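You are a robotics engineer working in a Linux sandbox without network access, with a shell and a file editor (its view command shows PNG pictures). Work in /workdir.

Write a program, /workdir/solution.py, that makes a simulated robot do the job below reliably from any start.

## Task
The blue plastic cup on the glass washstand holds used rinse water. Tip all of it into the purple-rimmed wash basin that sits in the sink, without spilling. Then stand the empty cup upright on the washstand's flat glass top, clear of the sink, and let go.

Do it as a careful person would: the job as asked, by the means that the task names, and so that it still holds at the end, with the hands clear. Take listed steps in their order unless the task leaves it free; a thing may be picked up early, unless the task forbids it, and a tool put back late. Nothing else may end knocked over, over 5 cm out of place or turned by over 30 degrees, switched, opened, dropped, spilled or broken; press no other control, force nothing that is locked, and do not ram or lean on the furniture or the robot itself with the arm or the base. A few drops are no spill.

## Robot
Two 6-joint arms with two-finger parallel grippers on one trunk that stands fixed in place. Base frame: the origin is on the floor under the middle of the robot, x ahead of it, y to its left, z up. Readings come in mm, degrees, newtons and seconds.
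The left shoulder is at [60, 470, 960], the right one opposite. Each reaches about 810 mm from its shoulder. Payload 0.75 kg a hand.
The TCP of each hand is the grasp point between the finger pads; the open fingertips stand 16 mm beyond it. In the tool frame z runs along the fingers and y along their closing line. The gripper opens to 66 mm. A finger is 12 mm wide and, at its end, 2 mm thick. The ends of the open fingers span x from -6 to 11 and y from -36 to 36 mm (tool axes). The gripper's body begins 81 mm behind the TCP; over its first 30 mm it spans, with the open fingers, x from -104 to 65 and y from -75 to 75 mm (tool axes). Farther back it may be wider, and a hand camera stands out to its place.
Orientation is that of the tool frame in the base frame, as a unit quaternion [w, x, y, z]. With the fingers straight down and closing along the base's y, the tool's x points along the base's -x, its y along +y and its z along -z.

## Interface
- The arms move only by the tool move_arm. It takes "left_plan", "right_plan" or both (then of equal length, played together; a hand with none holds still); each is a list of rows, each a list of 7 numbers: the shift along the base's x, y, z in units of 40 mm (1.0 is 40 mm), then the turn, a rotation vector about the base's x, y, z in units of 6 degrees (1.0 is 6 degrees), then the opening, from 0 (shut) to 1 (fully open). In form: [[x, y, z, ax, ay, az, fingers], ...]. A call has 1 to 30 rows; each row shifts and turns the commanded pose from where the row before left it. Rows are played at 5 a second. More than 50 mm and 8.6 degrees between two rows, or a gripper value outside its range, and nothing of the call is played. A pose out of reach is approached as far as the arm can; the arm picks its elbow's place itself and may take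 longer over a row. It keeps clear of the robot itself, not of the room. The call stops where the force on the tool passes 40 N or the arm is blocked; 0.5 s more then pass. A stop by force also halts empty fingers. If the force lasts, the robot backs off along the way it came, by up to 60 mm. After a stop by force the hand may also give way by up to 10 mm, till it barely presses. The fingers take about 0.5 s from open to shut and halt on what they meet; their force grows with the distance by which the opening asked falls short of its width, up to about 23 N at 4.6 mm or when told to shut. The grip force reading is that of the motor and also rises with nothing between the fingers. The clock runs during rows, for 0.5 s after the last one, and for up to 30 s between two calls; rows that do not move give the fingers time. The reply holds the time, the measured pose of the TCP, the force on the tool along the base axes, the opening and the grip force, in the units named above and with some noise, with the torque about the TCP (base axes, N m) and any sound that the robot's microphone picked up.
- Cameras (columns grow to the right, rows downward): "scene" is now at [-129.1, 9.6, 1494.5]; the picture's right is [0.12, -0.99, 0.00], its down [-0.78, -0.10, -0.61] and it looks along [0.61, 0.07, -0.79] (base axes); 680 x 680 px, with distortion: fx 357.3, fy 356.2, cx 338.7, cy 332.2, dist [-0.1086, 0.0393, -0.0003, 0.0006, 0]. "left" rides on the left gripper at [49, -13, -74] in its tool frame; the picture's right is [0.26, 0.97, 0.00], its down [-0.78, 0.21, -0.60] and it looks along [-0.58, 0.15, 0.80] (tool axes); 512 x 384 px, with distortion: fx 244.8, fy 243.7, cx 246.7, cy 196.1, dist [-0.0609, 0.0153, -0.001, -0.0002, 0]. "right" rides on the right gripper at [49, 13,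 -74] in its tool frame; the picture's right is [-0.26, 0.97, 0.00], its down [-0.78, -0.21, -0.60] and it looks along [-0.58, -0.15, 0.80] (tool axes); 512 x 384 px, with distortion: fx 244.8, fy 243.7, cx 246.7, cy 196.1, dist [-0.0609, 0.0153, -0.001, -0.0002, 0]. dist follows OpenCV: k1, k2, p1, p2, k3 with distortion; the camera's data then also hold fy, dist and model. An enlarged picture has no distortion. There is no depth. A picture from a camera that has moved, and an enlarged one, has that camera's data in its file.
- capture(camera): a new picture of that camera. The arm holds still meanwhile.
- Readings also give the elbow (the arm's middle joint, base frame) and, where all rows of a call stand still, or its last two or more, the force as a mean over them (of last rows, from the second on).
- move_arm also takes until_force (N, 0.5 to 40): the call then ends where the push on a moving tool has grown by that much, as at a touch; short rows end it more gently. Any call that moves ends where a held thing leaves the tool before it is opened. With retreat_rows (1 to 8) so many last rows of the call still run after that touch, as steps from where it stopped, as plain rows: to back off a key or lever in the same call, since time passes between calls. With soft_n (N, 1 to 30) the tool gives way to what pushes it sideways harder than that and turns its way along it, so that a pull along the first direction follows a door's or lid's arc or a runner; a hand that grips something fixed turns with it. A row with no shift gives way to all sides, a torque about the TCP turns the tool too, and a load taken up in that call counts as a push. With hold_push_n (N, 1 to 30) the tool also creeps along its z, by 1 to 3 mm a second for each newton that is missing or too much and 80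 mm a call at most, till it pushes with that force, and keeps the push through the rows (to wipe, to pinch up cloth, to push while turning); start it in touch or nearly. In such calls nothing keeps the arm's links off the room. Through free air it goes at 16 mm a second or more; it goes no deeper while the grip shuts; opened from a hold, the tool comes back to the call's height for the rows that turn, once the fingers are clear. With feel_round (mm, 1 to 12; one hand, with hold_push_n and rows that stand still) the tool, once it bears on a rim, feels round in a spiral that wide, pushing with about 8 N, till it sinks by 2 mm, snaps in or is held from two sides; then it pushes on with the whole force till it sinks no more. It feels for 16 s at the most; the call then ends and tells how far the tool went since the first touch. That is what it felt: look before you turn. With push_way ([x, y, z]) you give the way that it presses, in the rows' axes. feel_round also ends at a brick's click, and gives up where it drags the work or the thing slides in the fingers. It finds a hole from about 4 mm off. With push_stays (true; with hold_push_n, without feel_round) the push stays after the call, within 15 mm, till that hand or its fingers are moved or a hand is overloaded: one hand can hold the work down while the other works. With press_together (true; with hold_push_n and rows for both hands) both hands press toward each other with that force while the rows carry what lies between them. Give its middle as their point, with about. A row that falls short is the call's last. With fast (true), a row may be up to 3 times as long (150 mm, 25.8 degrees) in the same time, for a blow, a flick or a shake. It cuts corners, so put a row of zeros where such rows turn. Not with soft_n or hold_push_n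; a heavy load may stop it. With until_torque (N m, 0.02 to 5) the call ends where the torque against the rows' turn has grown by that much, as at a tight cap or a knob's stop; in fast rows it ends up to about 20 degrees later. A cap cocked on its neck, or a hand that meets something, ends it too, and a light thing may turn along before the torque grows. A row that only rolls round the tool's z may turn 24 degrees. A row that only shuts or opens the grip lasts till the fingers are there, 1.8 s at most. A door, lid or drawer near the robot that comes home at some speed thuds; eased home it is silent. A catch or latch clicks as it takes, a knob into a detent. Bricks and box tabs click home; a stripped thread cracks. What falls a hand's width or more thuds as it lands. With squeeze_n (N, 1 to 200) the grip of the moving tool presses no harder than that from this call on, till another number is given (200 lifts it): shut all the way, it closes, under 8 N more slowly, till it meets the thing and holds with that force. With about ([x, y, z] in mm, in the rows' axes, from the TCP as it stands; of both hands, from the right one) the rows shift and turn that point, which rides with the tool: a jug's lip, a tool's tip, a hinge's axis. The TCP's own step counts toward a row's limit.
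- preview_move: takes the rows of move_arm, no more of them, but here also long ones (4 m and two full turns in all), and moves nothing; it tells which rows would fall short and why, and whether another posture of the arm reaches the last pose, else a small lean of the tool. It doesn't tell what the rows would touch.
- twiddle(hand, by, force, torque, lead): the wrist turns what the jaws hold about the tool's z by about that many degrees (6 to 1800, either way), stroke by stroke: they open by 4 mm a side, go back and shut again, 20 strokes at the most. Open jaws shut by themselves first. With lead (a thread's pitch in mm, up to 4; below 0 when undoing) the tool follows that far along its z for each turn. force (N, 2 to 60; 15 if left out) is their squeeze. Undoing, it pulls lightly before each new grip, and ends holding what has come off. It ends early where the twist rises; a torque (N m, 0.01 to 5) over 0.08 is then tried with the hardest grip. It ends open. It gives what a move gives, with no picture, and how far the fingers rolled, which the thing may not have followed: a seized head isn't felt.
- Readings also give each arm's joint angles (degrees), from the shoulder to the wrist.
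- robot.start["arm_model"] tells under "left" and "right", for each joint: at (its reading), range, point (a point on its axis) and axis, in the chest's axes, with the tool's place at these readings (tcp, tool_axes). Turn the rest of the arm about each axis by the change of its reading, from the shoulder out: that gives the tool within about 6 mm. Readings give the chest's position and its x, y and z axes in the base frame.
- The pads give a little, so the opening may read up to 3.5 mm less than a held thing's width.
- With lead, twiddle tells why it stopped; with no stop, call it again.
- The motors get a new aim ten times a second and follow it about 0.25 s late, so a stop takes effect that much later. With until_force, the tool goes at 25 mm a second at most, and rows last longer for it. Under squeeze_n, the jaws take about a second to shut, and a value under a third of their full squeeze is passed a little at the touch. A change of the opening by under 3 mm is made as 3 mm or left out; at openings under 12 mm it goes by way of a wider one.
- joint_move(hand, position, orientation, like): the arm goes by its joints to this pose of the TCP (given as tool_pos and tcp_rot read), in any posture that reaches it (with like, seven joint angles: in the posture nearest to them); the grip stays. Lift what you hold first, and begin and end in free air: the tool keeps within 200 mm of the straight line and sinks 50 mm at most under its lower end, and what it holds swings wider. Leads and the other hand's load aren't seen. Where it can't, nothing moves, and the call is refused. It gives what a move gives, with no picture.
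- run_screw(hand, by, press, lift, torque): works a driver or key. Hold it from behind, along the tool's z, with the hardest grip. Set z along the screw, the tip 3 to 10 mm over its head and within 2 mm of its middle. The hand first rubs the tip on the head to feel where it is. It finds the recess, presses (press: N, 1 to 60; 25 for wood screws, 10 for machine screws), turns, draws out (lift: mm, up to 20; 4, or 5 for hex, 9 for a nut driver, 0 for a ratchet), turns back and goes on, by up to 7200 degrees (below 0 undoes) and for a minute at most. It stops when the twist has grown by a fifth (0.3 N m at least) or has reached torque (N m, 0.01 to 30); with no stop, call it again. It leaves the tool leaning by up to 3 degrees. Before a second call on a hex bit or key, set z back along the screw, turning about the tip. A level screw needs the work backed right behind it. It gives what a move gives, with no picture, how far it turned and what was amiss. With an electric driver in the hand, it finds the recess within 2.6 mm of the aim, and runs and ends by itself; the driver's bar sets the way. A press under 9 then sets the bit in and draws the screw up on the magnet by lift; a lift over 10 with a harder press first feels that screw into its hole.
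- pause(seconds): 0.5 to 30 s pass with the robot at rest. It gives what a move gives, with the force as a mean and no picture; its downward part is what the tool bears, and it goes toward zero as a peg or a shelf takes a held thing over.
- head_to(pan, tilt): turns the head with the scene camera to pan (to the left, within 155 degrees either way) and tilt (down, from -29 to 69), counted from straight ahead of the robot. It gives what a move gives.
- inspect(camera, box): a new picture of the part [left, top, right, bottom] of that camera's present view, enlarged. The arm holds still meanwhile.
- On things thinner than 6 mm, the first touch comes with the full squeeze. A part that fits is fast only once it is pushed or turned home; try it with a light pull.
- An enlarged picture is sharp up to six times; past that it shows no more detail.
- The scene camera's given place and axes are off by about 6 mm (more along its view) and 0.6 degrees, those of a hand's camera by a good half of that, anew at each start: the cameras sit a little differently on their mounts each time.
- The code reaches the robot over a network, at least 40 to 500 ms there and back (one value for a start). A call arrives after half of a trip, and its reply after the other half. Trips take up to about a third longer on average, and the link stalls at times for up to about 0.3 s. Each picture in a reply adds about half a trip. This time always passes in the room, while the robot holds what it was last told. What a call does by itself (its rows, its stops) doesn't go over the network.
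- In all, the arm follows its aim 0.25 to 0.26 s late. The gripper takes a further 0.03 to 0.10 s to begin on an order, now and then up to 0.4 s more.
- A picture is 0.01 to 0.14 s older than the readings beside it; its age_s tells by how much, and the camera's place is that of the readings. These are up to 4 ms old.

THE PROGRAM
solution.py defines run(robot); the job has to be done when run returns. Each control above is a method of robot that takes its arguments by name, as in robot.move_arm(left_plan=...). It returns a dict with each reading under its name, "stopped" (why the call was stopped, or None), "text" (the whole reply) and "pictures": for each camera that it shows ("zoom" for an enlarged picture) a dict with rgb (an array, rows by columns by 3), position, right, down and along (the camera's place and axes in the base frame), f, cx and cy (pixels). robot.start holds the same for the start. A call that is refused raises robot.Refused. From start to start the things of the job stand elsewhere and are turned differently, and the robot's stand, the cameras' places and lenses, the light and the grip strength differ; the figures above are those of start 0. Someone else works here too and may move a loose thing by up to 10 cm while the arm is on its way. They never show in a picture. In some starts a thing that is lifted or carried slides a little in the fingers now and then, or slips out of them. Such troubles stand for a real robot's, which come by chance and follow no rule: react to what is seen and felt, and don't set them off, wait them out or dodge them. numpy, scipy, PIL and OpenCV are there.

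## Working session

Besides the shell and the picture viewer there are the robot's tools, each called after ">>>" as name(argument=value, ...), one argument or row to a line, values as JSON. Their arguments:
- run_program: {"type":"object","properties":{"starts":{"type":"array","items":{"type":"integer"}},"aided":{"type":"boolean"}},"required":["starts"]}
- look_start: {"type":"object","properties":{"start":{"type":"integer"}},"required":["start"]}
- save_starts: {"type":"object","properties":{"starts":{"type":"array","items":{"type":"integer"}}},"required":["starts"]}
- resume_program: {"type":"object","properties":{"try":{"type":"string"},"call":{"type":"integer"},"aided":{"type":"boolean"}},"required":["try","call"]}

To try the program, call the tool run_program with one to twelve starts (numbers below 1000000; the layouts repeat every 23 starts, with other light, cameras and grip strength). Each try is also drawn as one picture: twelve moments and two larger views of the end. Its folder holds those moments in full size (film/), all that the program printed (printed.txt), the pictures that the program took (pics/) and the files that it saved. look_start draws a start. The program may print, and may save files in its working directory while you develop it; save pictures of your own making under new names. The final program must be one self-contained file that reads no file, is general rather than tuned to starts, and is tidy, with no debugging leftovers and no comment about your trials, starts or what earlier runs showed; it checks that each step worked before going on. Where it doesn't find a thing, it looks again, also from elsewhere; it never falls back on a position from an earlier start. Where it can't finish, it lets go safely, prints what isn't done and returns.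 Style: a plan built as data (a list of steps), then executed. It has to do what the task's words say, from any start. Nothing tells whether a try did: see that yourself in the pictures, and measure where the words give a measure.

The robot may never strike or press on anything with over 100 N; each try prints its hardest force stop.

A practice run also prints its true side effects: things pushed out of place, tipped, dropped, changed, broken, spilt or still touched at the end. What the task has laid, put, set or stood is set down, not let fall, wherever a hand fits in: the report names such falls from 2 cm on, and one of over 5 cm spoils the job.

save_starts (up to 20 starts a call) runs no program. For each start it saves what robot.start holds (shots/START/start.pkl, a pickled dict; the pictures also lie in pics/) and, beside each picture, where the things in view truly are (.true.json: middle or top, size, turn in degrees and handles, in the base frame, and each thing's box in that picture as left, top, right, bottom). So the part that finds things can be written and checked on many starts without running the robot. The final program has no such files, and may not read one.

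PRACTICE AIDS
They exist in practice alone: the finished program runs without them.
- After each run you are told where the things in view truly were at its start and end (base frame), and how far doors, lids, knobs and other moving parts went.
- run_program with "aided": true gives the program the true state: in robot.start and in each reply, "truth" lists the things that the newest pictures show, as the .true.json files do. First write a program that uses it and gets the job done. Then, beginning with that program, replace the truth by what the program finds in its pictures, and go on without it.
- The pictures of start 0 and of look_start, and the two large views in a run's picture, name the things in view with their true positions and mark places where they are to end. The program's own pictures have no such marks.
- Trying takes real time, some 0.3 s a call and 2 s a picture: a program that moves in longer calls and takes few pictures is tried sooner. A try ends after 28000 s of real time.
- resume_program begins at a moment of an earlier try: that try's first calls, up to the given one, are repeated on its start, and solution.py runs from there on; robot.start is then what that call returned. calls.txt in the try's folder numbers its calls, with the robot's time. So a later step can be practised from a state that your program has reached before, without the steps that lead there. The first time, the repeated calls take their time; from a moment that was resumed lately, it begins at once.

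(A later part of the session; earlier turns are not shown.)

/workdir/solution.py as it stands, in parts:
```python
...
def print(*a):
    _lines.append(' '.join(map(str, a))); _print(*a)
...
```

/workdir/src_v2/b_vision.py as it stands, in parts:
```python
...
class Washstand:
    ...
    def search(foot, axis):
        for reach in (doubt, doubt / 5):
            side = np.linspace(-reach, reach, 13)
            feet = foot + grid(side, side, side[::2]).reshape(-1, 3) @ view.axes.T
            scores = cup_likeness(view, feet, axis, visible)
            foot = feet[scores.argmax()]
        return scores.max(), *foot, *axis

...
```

```bash
cd /workdir && cat src/e_job.py; cat dev/z_log.py dev/z_peek.py dev/z_slack.py dev/build.sh
```

```text
# --------------------------------------------------------------------------------------- job

class Job:
    """What is known and done so far, with one method for each step."""

    def __init__(self, robot):
        self.robot = robot
        self.arm, self.idle = (Arm(robot, side) for side in SHOULDERS)
        self.stand = self.room = None
        self.shift = np.zeros(3)  # from where the head camera sees things to where the hand finds them
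        self.foot = None  # where the cup stands, last stood or is to stand
        self.held = None  # how the cup sits in the hand
        self.bad_spots = []  # where the cup did not come to stand on the glass
        self.bend = self.way = self.extra = self.roll = self.regrips = 0
        self.around = False  # the open hand is down at the cup
        self.emptied = self.slipped = self.misplaced = self.giving_up = False

    def plan(self):
        """The steps that are still to do."""
        fetch = [Step("find the cup and the basin", self.survey),
                 Step("bring a hand over the cup", self.reach),
                 Step("put the fingers round the cup", self.close_in),
                 Step("grip the cup", self.grip)]
        lift = [Step("lift the cup", self.lift)]
        pour = [Step("carry the cup over the basin", self.carry),
                *(Step("tip the cup", partial(self.tip, roll)) for roll in POUR_ROLLS[1:]),
                Step("let the cup drain", self.drain)]
        right = [Step("right the cup", self.right)]
        put = [Step("bring the cup over the glass", self.bring),
               Step("set the cup down", self.set_down),
               Step("let go of the cup", self.let_go)]
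        leave = [Step("take the hand away", self.withdraw)]
        check = [Step("see the cup stand clear of the sink", self.check)]
        home = [Step("take the arm back", self.go_home)]

        to_pour = not self.emptied and not self.giving_up
        if self.held and to_pour and not self.slipped:
            return right + lift + pour + right + put + leave + check + home
        steps = (right + lift + put if self.held else []) + leave
        if to_pour:
            steps += fetch + lift + pour + right + put + leave
        elif self.misplaced and not self.held and not self.giving_up:
            steps += fetch + lift + put + leave
        return steps + ([] if self.giving_up else check) + home

    def undone(self):
        """What the task still lacks."""
        lacks = [("the cup has not been emptied into the basin", not self.emptied),
                 ("the cup is still in the hand, with no safe place to let go", self.held),
                 ("the cup has not been seen upright on the glass, clear of the sink", not self.held)]
        return [text for text, lacking in lacks if lacking]

    # Looking with the head camera.

    def scene(self):
        view = View(self.robot.capture(camera="scene")["pictures"]["scene"])
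        view.position = view.position + self.shift
        return view

    def head_to(self, pan, tilt):
        self.robot.head_to(pan=float(np.clip(pan, -150, 150)), tilt=float(np.clip(tilt, 20, 68)))
        self.stand, self.shift = None, np.zeros(3)

    def make_way(self):
        """Take both hands up and outward, out of the head camera's view."""
        for arm in (self.arm, self.idle):
            position, axes = arm.home
            arm.go(Pose(np.array([220.0, np.copysign(430.0, arm.shoulder[1]), position[2]]), axes), FREE_SPEED)

    def survey(self):
        pan, tilt = self.robot.start["head pan, tilt"]
        changes = [self.make_way, *(partial(self.head_to, pan + aside, tilt + down)
                                    for aside, down in ((20, 0), (-20, 0), (0, -20), (65, 0), (-65, 0), (0, 0)))]
        for change in [None, None, *changes]:
            if change:
                change()
            view = self.scene()
            stand = self.stand or find_washstand(view)
            if stand is None:
                continue
            basin, foot = find_basin(view, stand), find_cup(view, stand)
            if basin is not None and foot is not None:
                self.stand, self.foot = stand, foot
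                self.room = Room(stand, basin, find_clutter(view, stand, Cup(foot, UP)))
                return
        raise Setback("no view shows the basin and the cup standing on the washstand")

    def review(self):
        """See again where the basin and the loose things are, with the cup in the hand."""
        view = self.scene()
        basin = find_basin(view, self.stand)
        self.room = Room(self.stand, self.room.basin if basin is None else basin,
                         find_clutter(view, self.stand, self.arm.to_base(self.held)))

    # Choosing ways.

    def merit(self, arm, route, held=None):
        idle = self.idle if arm is self.arm else self.arm
        clearance = route_clearance(arm, self.room, idle, route, held)
        return min(clearance, AMPLE_CLEARANCE) if clearance > LEAST_CLEARANCE else -np.inf

    def best_pour(self, arm, held):
        """Merit, way of rolling and extra height of the best pour."""
        return max((self.merit(arm, [pour_pose(arm, self.room.basin, held, way, roll, extra)
                                     for roll in POUR_ROLLS], held) - extra / 10, way, extra)
                   for way in (-1, 1) for extra in (0, 40, 80))

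    def best_grip(self, arm):
        """Merit and bend of the best grip, counting the pour that follows."""
        pour, way, _ = self.best_pour(arm, gripped_cup())
        return max((pour + self.merit(arm, way_in(arm, self.foot, bend))
                    - abs(bend) / 20 - 3 * (bend * way < 0), bend) for bend in GRIP_BENDS)

    def best_spot(self):
        """Merit, place and bend for setting the cup down; with no clear place, those it last had."""
        best = -np.inf, at_height(self.foot, GLASS_HEIGHT), self.bend
        for foot, roominess in self.room.spots(self.foot, self.bad_spots)[::3]:
            if roominess + AMPLE_CLEARANCE < best[0]:
                break
            for bend in GRIP_BENDS:
                down = raised(standing_pose(self.arm, foot, self.held, bend), AMPLE_CLEARANCE / 2)
                merit = self.merit(self.arm, [*way_in(self.arm, foot, bend)[1:], down, raised(down, CARRY_HEIGHTS[0])])
                merit += roominess - abs(bend - self.bend) / 15
                if merit > best[0]:
                    best = merit, foot, bend
        return best

    def best_crossing(self, goal):
        """Merit and route of the best way for the held cup to above a pose."""
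        merit, height = max((self.merit(self.arm, crossing(self.arm.pose, goal, height), self.held) - height / 50,
                             height) for height in CARRY_HEIGHTS)
        return merit, crossing(self.arm.pose, goal, height)

    # Taking the cup.

    def way_in(self):
        return way_in(self.arm, self.foot, self.bend)

    def track(self, doubt=15):
        """See the standing cup from the hand; returns it in the tool frame."""
        view, guess = self.arm.look(), self.arm.to_tool(Cup(self.foot, UP))
        found = sight_standing(view, guess, doubt) or sight_between(view, guess)
        if found is None or not self.arm.calibration.learn(found):
            raise Setback("the hand's camera does not show the cup where it stood")
        self.foot = self.arm.to_base(found).foot
        return found

    def reach(self):
        (merit, self.bend), other = self.best_grip(self.arm), self.best_grip(self.idle)
        if other[0] > merit + 5:
            self.go_home()
            self.arm, self.idle, (merit, self.bend) = self.idle, self.arm, other
        if merit == -np.inf:
            raise Setback("neither hand has a clear way to the cup and on to the basin")
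        note(side=self.arm.side, bend=self.bend, merit=merit, cup=self.foot, own=self.stand.to_own(self.foot))
        self.arm.go(self.way_in()[0], FREE_SPEED)
        expected, seen = self.foot, find_cup(self.scene(), self.stand)
        if seen is not None and np.linalg.norm(seen - expected) > 8:
            raise Setback("the cup has been moved")
        self.arm.calibration.expect(expected, 12)
        self.track(45)
        self.arm.go(self.way_in()[1], FREE_SPEED)
        self.track(30)
        shift = at_height(self.foot - expected, 0.0)
        note(shift=shift, seen=seen is not None)
        if seen is not None:
            self.shift = self.shift + shift
            self.stand.origin = self.stand.origin + shift
            self.room.basin = self.room.basin + shift

    def centre(self, height):
        """Bring the cup, at this height on it, into the middle between the fingers."""
        for _ in range(3):
            foot, axis = self.track()
            aside = (foot + height * axis)[1]
            if abs(aside) < 1.0:
                break
            self.arm.swing(aside)
        return foot

    def close_in(self):
        self.around = True
        self.arm.go(self.way_in()[2], CARRY_SPEED)
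        self.track()
        for distance in APPROACH[1:]:
            self.arm.go(drawn_back(self.way_in()[3], distance), CLOSE_SPEED)
            self.centre(ENTRY_HEIGHT)
        self.encircle(ENTRY_HEIGHT)

    def encircle(self, height):
        """Bring the open fingers to this height on the cup."""
        for tolerance in (3.0, 3.5, 6.0):
            self.arm.go(standing_pose(self.arm, self.foot, gripped_cup(height), self.bend), CLOSE_SPEED)
            if np.linalg.norm(self.centre(height) - gripped_cup(height).foot) < tolerance:
                return
        raise Setback("the fingers are not round the cup")

    def grip(self):
        self.encircle(GRIP_HEIGHT)
        self.held, self.slipped = self.arm.to_tool(Cup(self.foot, UP)), False
        self.arm.set_jaws([62, 59, 56, 53, 0, 0, 0])
        self.watch()

    def watch(self):
        """See how the cup sits in the hand now."""
        if self.arm.read("opening") < 1.5 * CUP_FOOT_RADIUS:
            self.held = None
            raise Setback("the cup is not in the hand")
        found = sight_between(self.arm.look(), self.held) or sight_between(self.arm.look(), self.held)
        if found is None and not self.giving_up:
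            raise Setback("the hand's camera does not show how the cup sits")
        self.held = found or self.held
        note(cup=self.arm.to_base(self.held).foot + 50 * self.arm.to_base(self.held).axis, up=self.arm.to_base(self.held).axis)

    def tilt(self):
        return angle_between(self.arm.to_base(self.held).axis, UP)

    def lift(self):
        """Take the cup up, and bring it upright if it has swung in the fingers."""
        self.around = False
        self.arm.go(crossing(self.arm.pose, self.arm.pose, CARRY_HEIGHTS[0])[0], CARRY_SPEED)
        self.watch()
        if self.tilt() > 5:
            position, axes = self.arm.pose
            pivot = unit(np.cross(axes @ self.held.axis, UP))
            self.arm.go(Pose(position, turn(self.tilt() * pivot) @ axes), CARRY_SPEED)

    # Pouring.

    def pour_pose(self, roll):
        return pour_pose(self.arm, self.room.basin, self.held, self.way, roll, self.extra)

    def cross(self, route):
        if route[0].position[2] > self.arm.pose.position[2] + 10:
            self.arm.go(route[0], CARRY_SPEED)
        self.arm.go(route[1], FREE_SPEED if self.emptied else CARRY_SPEED)
        self.watch()

    def check_grip(self):
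        """A cup that has slipped far would pour over a finger."""
        wanted = gripped_cup()
        if self.regrips < REGRIPS and (np.linalg.norm(self.held.foot - wanted.foot) > MOST_SLIDE
                                       or angle_between(self.held.axis, wanted.axis) > MOST_SWING):
            self.slipped, self.regrips = True, self.regrips + 1
            raise Setback("the cup has slipped in the fingers and is to be taken anew")

    def carry(self):
        self.check_grip()
        self.review()
        merit, self.way, self.extra = self.best_pour(self.arm, self.held)
        way_there, route = self.best_crossing(self.pour_pose(0))
        note(pour=merit, way=self.way, extra=self.extra, cross=way_there, z=route[0].position[2], basin=self.room.basin)
        if merit + way_there == -np.inf:
            raise Setback("there is no clear way to pour")
        self.cross(route)
        self.check_grip()

    def tip(self, roll):
        self.roll = roll
        self.arm.go(self.pour_pose(roll), POUR_SPEED if self.tilt() < 90 else CARRY_SPEED)
        self.watch()

    def drain(self):
        if self.tilt() < EMPTY_TILT + 5:
            self.tip(self.roll)
        self.robot.pause(seconds=2)
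        self.watch()
        if self.tilt() < EMPTY_TILT:
            raise Setback("the cup is not tipped far enough to be empty")
        self.emptied = True

    def right(self):
        for roll in [roll for roll in POUR_ROLLS[::2][::-1] if roll < self.roll]:
            self.arm.go(self.pour_pose(roll), FREE_SPEED)
            self.roll = roll
        self.watch()

    # Putting the cup back.

    def bring(self):
        self.review()
        merit, self.foot, self.bend = self.best_spot()
        way_there, route = self.best_crossing(self.standing_pose(0))
        note(merit=merit, cross=way_there, bend=self.bend, foot=self.foot, own=self.stand.to_own(self.foot))
        if merit + way_there == -np.inf and not self.giving_up:
            raise Setback("there is no clear place for the cup on the glass")
        self.cross(route)

    def standing_pose(self, height):
        return raised(standing_pose(self.arm, self.foot, self.held, self.bend), height)

    def set_down(self):
        self.arm.settle(self.standing_pose(28), CARRY_SPEED, 5)
        self.watch()
        self.arm.go(self.standing_pose(10), CLOSE_SPEED)
        touched = self.arm.touch_down(30)
        self.watch()
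        pose = self.arm.pose
        gap = pose.position[2] - resting(pose, self.held, GLASS_HEIGHT).position[2]
        note(touched=touched, foot=self.arm.to_base(self.held).foot, lean=self.tilt(), gap=gap)
        if not (touched and (self.giving_up or abs(gap) < 7 and self.tilt() < 10)):
            self.bad_spots.append(self.foot)
            raise Setback("the cup does not stand flat on the glass")

    def let_go(self):
        self.foot = at_height(self.arm.to_base(self.held).foot, GLASS_HEIGHT)
        self.held, self.around, self.misplaced = None, True, False
        self.arm.set_jaws([*np.arange(self.arm.read("opening") - 5, FULL_OPENING, 3.1), *[FULL_OPENING] * 3])
        pose = self.arm.pose
        self.arm.go(raised(pose, min(GLASS_HEIGHT + (ENTRY_HEIGHT + GRIP_HEIGHT) / 2 - pose.position[2], 0)), CLOSE_SPEED)
        self.arm.calibration.expect(self.foot, 6)
        self.centre(ENTRY_HEIGHT)
        self.encircle(ENTRY_HEIGHT)

    def withdraw(self):
        """Open the hand, draw it back from round the cup and lift it over the rim."""
        self.roll = 0
        if self.arm.jaws < FULL_OPENING:
            self.arm.set_jaws([FULL_OPENING] * 4)
        if self.around:
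            pose = self.arm.pose
            ahead = (self.foot - pose.position) @ heading(yaw_of(pose)) / np.cos(np.radians(GRIP_PITCH))
            self.arm.go(drawn_back(pose, max(APPROACH[0] - ahead, 0)), CLOSE_SPEED)
            self.around = False
        position, axes = self.arm.pose
        if position[2] < GLASS_HEIGHT + LOOK_HEIGHT - 15:
            self.arm.go(Pose(at_height(position, GLASS_HEIGHT + LOOK_HEIGHT), axes), CARRY_SPEED)

    def check(self):
        self.survey()
        spare = flat_room(self.stand.to_own(self.foot)) - CUP_FOOT_RADIUS
        note(final=self.foot, spare=spare)
        self.misplaced = spare < 5
        if self.misplaced:
            raise Setback("the cup stands too near the sink or the edge")

    def go_home(self):
        if self.arm.pose.position[2] < self.arm.home.position[2] - 40:
            self.arm.go(self.arm.home, FREE_SPEED)


def execute(robot, plan):
    """Take the steps in turn; returns whether they all worked."""
    for step in plan:
        try:
            step.action()
        except (Setback, robot.Refused) as trouble:
            print(f"Could not {step.text}: {trouble}.")
            return False
    return True


def run(robot):
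    job = Job(robot)
    if any(execute(robot, job.plan()) for _ in range(ATTEMPTS)):
        print("Done: the water is in the basin, and the empty cup stands on the glass.")
        return
    job.giving_up = True
    any(execute(robot, job.plan()) for _ in range(3))
    print(f"Not done: {'; '.join(job.undone())}.")


np.set_printoptions(precision=2, suppress=True, linewidth=220)
_lines = []
def note(**k): _lines.append('      note ' + str({a: np.round(np.asarray(b, float), 2).tolist() if not isinstance(b, str) else b for a, b in k.items()}))
_print = print
def print(*a):
    _lines.append(' '.join(map(str, a))); _print(*a)
class Logged:
    def __init__(self, robot): self._r = robot; self.start = robot.start; self.Refused = robot.Refused; self.log = []; self.n = 0
    def __getattr__(self, name):
        def call(**k):
            r = getattr(self._r, name)(**k); self.n += 1
            self.log.append((name, k, r))
            h = 'left' if 'left_plan' in k else 'right' if 'right_plan' in k else None
            if h: _lines.append(f"    [{self.n}] t={r['time']} rows={len(k[h+'_plan'])} pos={r[h+'_tool_pos']} q={r[h+'_joint angles']} F={r[h+'_force']} open={r[h+'_opening']} grip={r[h+'_finger_force']} {r['stopped'] or ''} {[l for l in r['text'].splitlines() if 'sound' in l or 'hear' in l] or ''}")
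            else: _lines.append(f"    [{self.n}] {name} {k} " + str([(o.get('centre'), o.get('tilt')) for o in r.get('truth', []) if o['name'] == 'plastic cup'] or ''))
            return r
        return call
_run = run
def run(robot):
    import pickle
    r = Logged(robot)
    try: _run(r)
    finally:
        pickle.dump((robot.start, r.log), open('log.pkl', 'wb'))
        open('debug.txt', 'w').write('\n'.join(_lines) + '\n')


def _peek(job, name):
    arm = job.arm
    back = arm.pose
    if arm.side != 'left': return
    pose = arm.pose_for(at_height(job.foot, 1130.0), arm.told_mount[0], 0, 89, 0)
    pose = Pose(pose.position - 18 * unit(at_height(job.foot - arm.shoulder, 0.0)), pose.axes)
    arm.go(pose, FREE_SPEED)
    a = job.robot.capture(camera=arm.side)["pictures"][arm.side]["rgb"]
    v = job.scene()
    c = v.pixels(job.room.basin)
    b = job.robot.inspect(camera="scene", box=[int(c[0] - 85), int(c[1] - 75), int(c[0] + 85), int(c[1] + 95)])["pictures"]["zoom"]["rgb"]
    cv2.imwrite(f'peek_{name}.png', np.hstack([cv2.resize(a[:192, 150:342], (384, 384)), cv2.resize(b, (384, 384), interpolation=cv2.INTER_AREA)])[..., ::-1])
    arm.go(back, FREE_SPEED)
_close_in, _check = Job.close_in, Job.check
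def _a(self): _peek(self, 'before'); _close_in(self)
def _b(self): _check(self); _peek(self, 'after')
Job.close_in, Job.check = _a, _b


_lift = Job.lift
_count = [0]
def _slack(self):
    if not self.emptied and not self.slipped and _count[0] < 2:
        _count[0] += 1
        self.arm.go(raised(self.arm.pose, 26), CARRY_SPEED)
        try: self.arm.set_jaws([66, 66, 0, 0, 0, 0])
        except Setback as e: print('slack', e); self.arm.jaws = 0
    _lift(self)
Job.lift = _slack
cd /workdir; cat src/a_head.py src/b_vision.py src/c_arm.py src/d_routes.py src/e_job.py dev/z_log.py > solution.py; python3 -m py_compile solution.py
```

```bash
cd /workdir && cat dev/brief.py dev/held.py; python3 dev/brief.py 022_start123 | head -150
```

```text
import sys, re, ast
for run in sys.argv[1:]:
    print('==', run)
    out = []
    for l in open(f'/workdir/runs/{run}/debug.txt'):
        l = l.rstrip()
        if l.strip().startswith('note '):
            d = ast.literal_eval(l.strip()[5:].replace('-inf', '-9e9'))
            f = lambda v: '[' + ' '.join(f'{x:.0f}' if abs(x) > 30 else f'{x:.1f}' for x in v) + ']' if isinstance(v, list) else (v if isinstance(v, str) else f'{v:.2f}')
            if 'agreed' in d: out[-1] += f" ag{d['agreed']:.2f} lk{d['likeness']:.2f} tool{f(d['foot'])}"
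            elif 'up' in d:
                import math
                out[-1] += f" cup{f(d['cup'])} tilt {math.degrees(math.acos(max(-1, min(1, d['up'][2])))):.0f}"
            elif 'missed' in d: out[-1] += f" at{f(d['at'])} miss{f(d['missed'])}"
            elif 'belief' in d: out[-1] += f" cost {d['cost']:.1f} {f(d['belief'])}"
            else: out.append('      ' + ' '.join(f'{k}={f(v)}' for k, v in d.items()))
        else:
            m = re.match(r'\s+\[(\d+)\] t=(\S+) rows=(\d+) .*open=(\S+) grip=(\S+)(.*)', l)
            out.append(f'[{m[1]}] t={m[2]} r{m[3]} o{m[4]} {m[6].strip()}' if m else l.strip().replace("capture {'camera': ", '').replace("'", '').replace('}', ''))
    print('\n'.join(out))
import sys, ast, re, numpy as np
for run in sys.argv[1:]:
    L = open(f'/workdir/runs/{run}/debug.txt').read().splitlines()
    out = []; last = None; op = None
    for i, l in enumerate(L):
        m = re.search(r'\[(\d+)\].*open=(\S+)', l)
        if m: n, op = m[1], float(m[2])
        if "'up'" in l and 'agreed' in L[i - 1]:
            d = ast.literal_eval(L[i - 1].strip()[5:]); u = ast.literal_eval(l.strip()[5:])
            f, a = np.array(d['foot']), np.array(d['axis']); pitch = np.degrees(np.arctan2(-a[2], -a[0]))
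            h = -f @ a; deep = (f + h * a) @ np.array([a[2], 0, -a[0]])
            cur = np.array([pitch, h, deep])
            if last is None or np.abs(cur - last).max() > 2.5:
                out.append(f"[{n}] tilt {np.degrees(np.arccos(np.clip(u['up'][2], -1, 1))):.0f}: p{pitch:.0f} h{h:.0f} d{deep:.0f} o{op:.0f}"); last = cur
    print(run, ' | '.join(out))
== 022_start123
[1] scene
      side=left bend=-22.00 merit=42.90 cup=[350 335 880] own=[-266 74 880]
[2] t=4.5 r14 o66.0  at[301 370 1032] miss[-2.6 0.3 2.4]
[3] scene
[4] left ag0.94 lk0.87 tool[5.6 -0.7 162] cost 0.3 [-1.1 0.6 -0.3 1.8 0.9 0.4 349 335]
[5] t=8.8 r10 o66.0  at[303 369 1029] miss[0.5 -0.7 -1.2]
[6] left ag0.85 lk0.86 tool[83 -1.8 137] cost 0.1 [-0.8 0.7 -0.5 1.4 1.1 1.2 349 334]
      shift=[-1.8 -0.9 0.0] seen=1.00
[7] t=12.4 r9 o66.0  at[301 370 953] miss[-0.5 0.8 -0.5]
[8] left ag0.95 lk0.90 tool[21.1 -1.0 94] cost 0.3 [-0.7 0.6 -0.4 1.2 0.9 1.2 350 334]
[9] t=15.4 r9 o66.0  at[320 355 938] miss[-0.2 -0.4 0.1]
[10] left ag0.95 lk0.88 tool[22.5 0.4 65] cost 0.2 [-0.6 0.5 -0.3 1.1 0.9 1.3 350 334]
[11] t=18.1 r7 o66.0  at[330 350 927] miss[0.1 2.0 -0.7]
[12] left ag0.89 lk0.83 tool[21.0 -1.8 49] cost 0.0 [-0.6 0.4 -0.3 1.1 0.9 1.4 349 334]
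[13] t=20.2 r4 o66.0  at[331 347 928] miss[1.0 -1.3 1.5]
[14] left ag0.89 lk0.85 tool[23.9 0.4 48] cost 0.1 [-0.6 0.4 -0.3 1.1 1.0 1.4 349 334]
[15] t=22.6 r6 o66.0  at[338 340 918] miss[-1.1 -1.1 -0.8]
[16] left ag0.94 lk0.83 tool[21.5 2.0 34] cost 0.0 [-0.6 0.4 -0.3 1.1 1.0 1.4 349 334]
[17] t=24.7 r4 o66.0  at[339 343 918] miss[0.8 0.6 0.4]
[18] left ag0.93 lk0.82 tool[21.9 -1.1 34] cost 0.0 [-0.6 0.4 -0.3 1.1 1.0 1.4 349 334]
[19] t=26.8 r4 o66.0  at[338 341 918] miss[-0.6 -0.4 -1.0]
[20] left ag0.94 lk0.83 tool[21.0 1.2 34] cost 0.0 [-0.6 0.3 -0.2 1.1 1.0 1.5 349 334]
[21] t=29.3 r6 o66.0  at[348 336 912] miss[0.6 0.3 0.6]
[22] left ag1.00 lk0.82 tool[23.3 -0.3 21.0] cost 0.1 [-0.6 0.4 -0.3 1.0 1.0 1.5 349 334]
[23] t=32.1 r8 o66.0  at[347 338 930] miss[-0.2 1.6 -0.2]
[24] left ag0.84 lk0.79 tool[37 -0.8 34] cost 0.0 [-0.6 0.4 -0.2 1.0 1.1 1.5 350 334]
[25] t=35.5 r7 o63.0 
[26] left ag0.97 lk0.97 tool[37 0.0 35] cup[351 335 931] tilt 0
[27] t=38.5 r6 o63.0  at[347 337 956] miss[-0.1 -0.6 -2.0]
[28] t=40.5 r6 o65.1 
[29] t=42.6 r7 o65.1  at[347 336 999] miss[-0.3 -0.2 -0.6]
[30] left ag0.93 lk0.64 tool[48 0.4 42] cup[350 334 985] tilt 0
Could not carry the cup over the basin: the cup has slipped in the fingers and is to be taken anew.
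[31] left ag0.97 lk0.97 tool[48 0.4 42] cup[350 334 985] tilt 0
[32] t=46.2 r4 o65.1  at[348 335 1002] miss[0.8 -0.9 1.5]
[33] left ag0.98 lk0.98 tool[48 0.4 42] cup[351 333 988] tilt 0
[34] scene
      merit=51.81 cross=20.60 bend=-22.00 foot=[354 334 880] own=[-262 78 880]
[35] t=49.5 r4 o65.1  at[350 337 1000] miss[-0.6 0.1 -1.9]
[36] left ag0.97 lk0.97 tool[49 0.3 42] cup[353 334 986] tilt 0
[37] t=52.3 r6 o65.1  at[350 336 974] miss[-0.9 -0.7 1.7]
[38] left ag0.98 lk0.98 tool[48 0.4 42] cup[353 334 960] tilt 0
[39] t=55.3 r7 o65.1  at[352 338 955] miss[1.1 1.3 0.6]
[40] t=57.2 r5 o65.1  at[352 339 952] miss[0.4 0.8 0.0]
[41] t=58.9 r5 o65.1  at[351 338 949] miss[-1.5 -0.4 -0.5]
[42] t=60.6 r5 o65.1  at[351 338 948] miss[-0.1 -0.5 1.0]
[43] t=62.4 r5 o65.1  at[351 338 945] miss[0.0 0.2 0.1]
[44] t=64.1 r5 o65.1  at[350 339 943] miss[-0.8 0.9 0.4]
[45] t=65.9 r5 o65.1  at[351 338 943] miss[0.8 -0.5 2.7]
[46] t=67.6 r5 o65.1  at[352 338 943] miss[1.6 -0.3 2.6]
[47] t=69.1 r4 o65.1  at[352 338 944] miss[0.1 -0.1 0.2]
[48] left ag0.97 lk0.97 tool[49 0.4 41] cup[355 336 930] tilt 0
      touched=1.00 foot=[355 336 880] lean=0.48 gap=-0.55
[49] t=72.5 r5 o66.0 
[50] t=75.1 r9 o66.0  at[352 339 922] miss[-0.4 0.3 1.3]
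[51] left ag0.84 lk0.83 tool[31 0.8 27.8] cost 0.1 [-0.6 0.4 -0.2 1.0 1.1 1.5 356 336]
[52] t=77.5 r6 o66.0  at[353 339 911] miss[-0.6 0.9 -0.6]
[53] left ag0.98 lk0.81 tool[21.6 -0.7 21.8] cost 0.0 [-0.6 0.4 -0.2 1.0 1.1 1.6 355 336]
[54] t=81.8 r15 o66.0  at[311 369 951] miss[-0.1 -0.5 0.2]
[55] t=84.5 r10 o66.0  at[311 368 1029] miss[-0.1 -1.2 -1.0]
[56] scene
      side=left bend=-22.00 merit=42.90 cup=[355 336 880] own=[-262 81 880]
[57] t=88.0 r10 o66.0  at[309 372 1030] miss[1.1 1.4 -0.3]
[58] scene
[59] left ag0.92 lk0.87 tool[11.4 -3.4 160] cost 0.2 [-0.6 0.5 -0.3 1.1 1.1 1.5 354 337]
[60] t=91.8 r10 o66.0  at[307 370 1030] miss[0.1 -0.2 0.4]
[61] left ag0.85 lk0.83 tool[85 -0.2 138] cost 0.2 [-0.7 0.4 -0.3 1.1 1.1 1.5 354 337]
      shift=[-0.7 0.6 0.0] seen=1.00
[62] t=95.0 r9 o66.0  at[306 370 954] miss[-1.5 -1.4 -0.2]
[63] left ag0.98 lk0.90 tool[20.7 1.2 93] cost 0.3 [-0.7 0.3 -0.2 1.0 1.0 1.4 355 336]
[64] t=98.2 r9 o66.0  at[324 359 938] miss[-1.1 1.3 0.1]
[65] left ag0.91 lk0.87 tool[21.4 -0.4 67] cost 0.1 [-0.7 0.3 -0.2 1.0 1.0 1.4 355 336]
[66] t=100.9 r7 o66.0  at[336 350 928] miss[0.7 0.0 0.8]
[67] left ag0.89 lk0.84 tool[23.4 -0.1 48] cost 0.1 [-0.7 0.3 -0.2 1.0 1.0 1.4 355 336]
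[68] t=103.3 r6 o66.0  at[344 343 919] miss[-0.8 -0.4 -0.3]
[69] left ag0.87 lk0.83 tool[22.1 1.3 35] cost 0.0 [-0.7 0.3 -0.2 1.0 1.0 1.4 355 336]
[70] t=105.3 r4 o66.0  at[346 346 920] miss[1.6 1.2 0.8]
[71] left ag0.93 lk0.82 tool[23.0 -2.0 35] cost 0.0 [-0.7 0.3 -0.2 1.0 1.0 1.4 355 336]
[72] t=107.4 r4 o66.0  at[344 341 919] miss[-1.1 -2.8 -0.1]
[73] left ag0.91 lk0.83 tool[23.2 2.2 34] cost 0.1 [-0.7 0.3 -0.2 1.0 1.0 1.4 355 336]
[74] t=109.4 r4 o66.0  at[345 344 920] miss[0.7 1.2 0.3]
[75] t=111.4 r6 o66.0  at[352 336 910] miss[-0.7 -1.4 -1.0]
[76] left ag0.91 lk0.83 tool[22.0 1.7 20.2] cost 0.1 [-0.7 0.3 -0.2 1.0 1.0 1.5 355 336]
[77] t=113.4 r4 o66.0  at[353 338 910] miss[0.3 0.8 0.3]
[78] left ag0.96 lk0.80 tool[21.9 -0.8 20.7] cost 0.0 [-0.7 0.3 -0.2 1.0 1.0 1.5 355 336]
[79] t=116.3 r8 o66.0  at[351 339 929] miss[-1.3 1.2 -0.8]
[80] left ag0.77 lk0.80 tool[36 0.1 35] cost 0.0 [-0.7 0.3 -0.2 1.0 1.0 1.5 355 336]
[81] t=119.5 r7 o63.0 
[82] left ag0.96 lk0.96 tool[36 -0.1 35] cup[357 335 931] tilt 0
[83] t=122.8 r6 o65.1  at[352 337 957] miss[-0.4 -1.1 -0.6]
[84] t=124.8 r6 o65.1 
[85] t=126.9 r7 o65.1  at[353 339 999] miss[0.0 1.8 -0.8]
[86] left ag0.94 lk0.63 tool[48 -2.5 42] cup[356 336 985] tilt 0
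Could not carry the cup over the basin: the cup has slipped in the fingers and is to be taken anew.
[87] left ag0.99 lk0.98 tool[48 -2.5 42] cup[356 336 986] tilt 0
[88] t=130.7 r4 o65.1  at[354 339 1002] miss[0.9 -0.7 1.6]
[89] left ag0.99 lk0.98 tool[48 -2.5 42] cup[357 336 988] tilt 0
[90] scene
      merit=51.87 cross=20.60 bend=-22.00 foot=[353 335 880] own=[-262 78 880]
[91] t=134.2 r5 o65.1  at[349 338 1002] miss[0.1 0.1 0.5]
[92] left ag0.98 lk0.98 tool[48 -2.5 42] cup[353 335 989] tilt 0
[93] t=137.2 r6 o65.1  at[349 338 971] miss[0.1 -0.3 -0.6]
[94] left ag0.98 lk0.98 tool[48 -2.6 42] cup[353 335 957] tilt 0
[95] t=140.4 r7 o65.1  at[351 338 954] miss[1.3 0.6 -0.2]
[96] t=141.9 r4 o65.1  at[349 338 952] miss[-1.3 -0.6 0.6]
[97] t=143.7 r5 o65.1  at[350 338 949] miss[0.6 0.3 -0.3]
[98] t=145.4 r5 o65.1  at[350 338 946] miss[-0.1 -0.3 0.1]
[99] t=147.2 r5 o65.1  at[350 338 944] miss[0.4 0.4 0.3]
[100] t=148.9 r5 o65.1  at[350 338 943] miss[-0.1 -0.0 1.3]
[101] t=150.5 r4 o65.1  at[352 338 943] miss[1.8 -0.5 2.0]
[102] t=152.0 r4 o65.1  at[352 338 943] miss[0.1 -0.0 2.5]
[103] t=153.6 r4 o65.1  at[353 338 944] miss[0.7 -0.0 0.9]
[104] left ag0.97 lk0.97 tool[49 -2.4 41] cup[356 335 930] tilt 0
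      touched=1.00 foot=[357 335 880] lean=0.22 gap=-0.33
[105] t=156.3 r5 o66.0 
[106] t=158.7 r8 o66.0  at[353 339 921] miss[0.6 0.8 0.7]
[107] left ag0.95 lk0.79 tool[29.4 -2.5 29.4] cost 0.0 [-0.6 0.3 -0.1 1.0 1.0 1.5 357 334]
[108] t=160.7 r4 o66.0  at[350 337 920] miss[-2.0 -0.6 -1.4]
[109] left ag0.90 lk0.82 tool[27.5 0.5 29.2] cost 0.1 [-0.6 0.3 -0.1 1.0 1.0 1.5 357 334]
[110] t=162.8 r4 o66.0  at[352 338 920] miss[0.5 -0.1 0.5]
[111] left ag0.98 lk0.82 tool[28.1 -1.1 29.6] cost 0.0 [-0.6 0.3 -0.1 1.0 1.0 1.5 357 334]
[112] t=165.3 r6 o66.0  at[355 336 910] miss[-0.1 0.1 -1.0]
[113] left ag0.90 lk0.83 tool[21.6 -0.2 20.9] cost 0.0 [-0.6 0.3 -0.1 1.0 1.0 1.5 357 334]
[114] t=169.6 r15 o66.0  at[312 366 952] miss[0.1 -0.7 1.5]
[115] t=172.3 r10 o66.0  at[312 366 1029] miss[-0.3 -0.1 -0.5]
[116] scene
      side=left bend=-22.00 merit=42.90 cup=[356 335 880] own=[-260 80 880]
[117] t=175.9 r10 o66.0  at[309 370 1029] miss[0.1 1.0 -1.0]
[118] scene
[119] left ag0.95 lk0.87 tool[9.9 -1.8 160] cost 0.2 [-0.6 0.3 -0.2 1.1 1.0 1.5 356 334]
[120] t=180.0 r10 o66.0  at[310 367 1032] miss[1.4 -1.8 1.8]
[121] left ag0.85 lk0.82 tool[86 1.5 138] cost 0.2 [-0.6 0.4 -0.2 1.1 1.0 1.4 356 335]
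      shift=[0.6 0.3 0.0] seen=1.00
[122] t=183.3 r10 o66.0  at[308 371 953] miss[-1.3 1.5 -0.9]
[123] left ag0.92 lk0.91 tool[19.6 -2.0 93] cost 0.3 [-0.6 0.3 -0.2 1.0 1.0 1.4 357 334]
[124] t=186.4 r9 o66.0  at[327 355 938] miss[-0.4 -0.5 -0.1]
[125] left ag0.96 lk0.87 tool[22.5 0.8 66] cost 0.1 [-0.6 0.3 -0.2 1.0 0.9 1.4 357 334]
[126] t=189.1 r7 o66.0  at[337 346 927] miss[-0.7 -1.5 -0.1]
[127] left ag0.91 lk0.84 tool[22.5 1.7 48] cost 0.1 [-0.6 0.2 -0.2 1.0 0.9 1.4 357 334]
[128] t=191.1 r4 o66.0  at[338 351 926] miss[0.1 3.3 -1.0]
[129] left ag0.92 lk0.83 tool[19.9 -2.4 49] cost 0.0 [-0.6 0.2 -0.2 1.0 1.0 1.4 357 334]
[130] t=193.2 r4 o66.0  at[336 347 927] miss[-0.6 -2.5 0.6]
[131] left ag0.90 lk0.85 tool[21.5 2.2 48] cost 0.0 [-0.6 0.2 -0.1 1.0 1.0 1.4 357 334]
[132] t=195.3 r4 o66.0  at[338 350 928] miss[1.4 1.2 0.9]
[133] t=197.4 r7 o66.0  at[346 341 919] miss[-0.4 -0.6 0.2]
[134] left ag0.94 lk0.82 tool[22.6 1.2 35] cost 0.0 [-0.6 0.2 -0.1 1.0 1.0 1.4 357 334]
[135] t=199.5 r4 o66.0  at[348 343 921] miss[1.6 0.9 1.2]
[136] left ag0.90 lk0.81 tool[24.0 -2.0 35] cost 0.0 [-0.6 0.2 -0.1 1.0 0.9 1.4 357 334]
[137] t=201.6 r4 o66.0  at[347 342 920] miss[0.0 1.0 -0.0]
```

```bash
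cd /workdir && sh dev/build.sh && cat dev/z_peek.py >> solution.py && python3 -m py_compile solution.py && cat dev/fake.py && for r in 022_start113 022_start124; do grep -E "rows=" runs/$r/debug.txt | python3 -c "
import sys,re,ast
m=[ast.literal_eval(re.search(r'q=(\[.*?\])',l)[1]) for l in sys.stdin]
import numpy as np
m=np.array(m); print(m.min(0),m.max(0))"; done
```

```text
"""Dry run against an ideal robot with stubbed hand vision: catches coding errors and row limits."""
import pickle,sys,json
src=''.join(open('/workdir/src/'+f).read() for f in ('a_head.py','b_vision.py','c_arm.py','d_routes.py','e_job.py'))
V=len(sys.argv)<3
def note(**k):
    if V: print('      note', {a: np.round(b, 1).tolist() if not isinstance(b, str) else b for a, b in k.items()})
exec(src)
np.set_printoptions(precision=1,suppress=True,linewidth=220)
class Fake:
    class Refused(Exception): pass
    def __init__(s,i):
        s.start=pickle.load(open(f'/workdir/shots/{i}/start.pkl','rb')); s.r=dict(s.start); s.r['stopped']=None; s.r['text']=''
        t={o['name']:o for o in json.load(open(f'/workdir/shots/{i}/pics/000_scene.true.json'))['things']}
        s.cup=Cup(at_height(np.array(t['plastic cup']['centre'],float),880.),UP); s.held=None; s.t=0; s.n=0
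        s.cmd={h:Arm(s,h).pose for h in SHOULDERS}; s.j=[]
    def capture(s,camera): return s.start
    def pause(s,seconds): s.t+=seconds; return s.r
    def head_to(s,pan,tilt): return s.r
    def move_arm(s,**k):
        (h,rows),=k.items(); h=h[:-5]; p,A=s.cmd[h]; assert 1<=len(rows)<=30; s.t+=len(rows)/5+.7; s.n+=1
        for r in rows:
            r=np.array(r); assert np.linalg.norm(r[:3])*40<=50 and np.linalg.norm(r[3:6])*6<=8.6 and 0<=r[6]<=1,r
            p=p+40*r[:3]; A=turn(6*r[3:6])@A; s.j.append(Arm(s,h).joints(Pose(p,A)))
        s.cmd[h]=Pose(p,A); o=r[6]*66
        if s.held:
            dz=880-(p+A@s.held.foot)[2]
            if dz>0: p=p+dz*UP
            s.cup=Cup(p+A@s.held.foot,A@s.held.axis)
        if o<60 and not s.held and np.linalg.norm(p-s.cup.foot)<60: s.held=Cup((s.cup.foot-p)@A,s.cup.axis@A)
        if o>62: s.held=None
        s.r={**s.r,h+'_tool_pos':p,h+'_tcp_rot':np.roll(Rotation.from_matrix(A).as_quat(),1),h+'_opening':60 if s.held else o}
        if V: print(f'[{s.n}] t={s.t:.0f} rows={len(rows)}',p,s.j[-1])
        return s.r
Arm.look=lambda self: self.to_tool(self.robot.cup)
sight_standing=lambda v,g,d: v
sight_between=lambda v,g: v
JOINT_PLAY*=0.01; SHOULDER_PLAY=SHOULDER_SAG=0
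for i in map(int,sys.argv[1:]):
    f=Fake(i); run(f); j=np.array(f.j); print(i,'t',round(f.t),'calls',f.n,'cup',f.cup.foot,'joints',j.min(0),j.max(0),'step',np.abs(np.diff(j,axis=0)).max(0))
[   0.8  -44.1    0.    79.9    1.6   18.  -132.9] [ 38.2  23.1   0.  158.5 139.1 108.2  28.1]
[  -2.8  -51.7    0.    75.8    3.5   13.5 -134.1] [ 39.9  21.5   0.  162.5 141.9 109.8  38.1]
```

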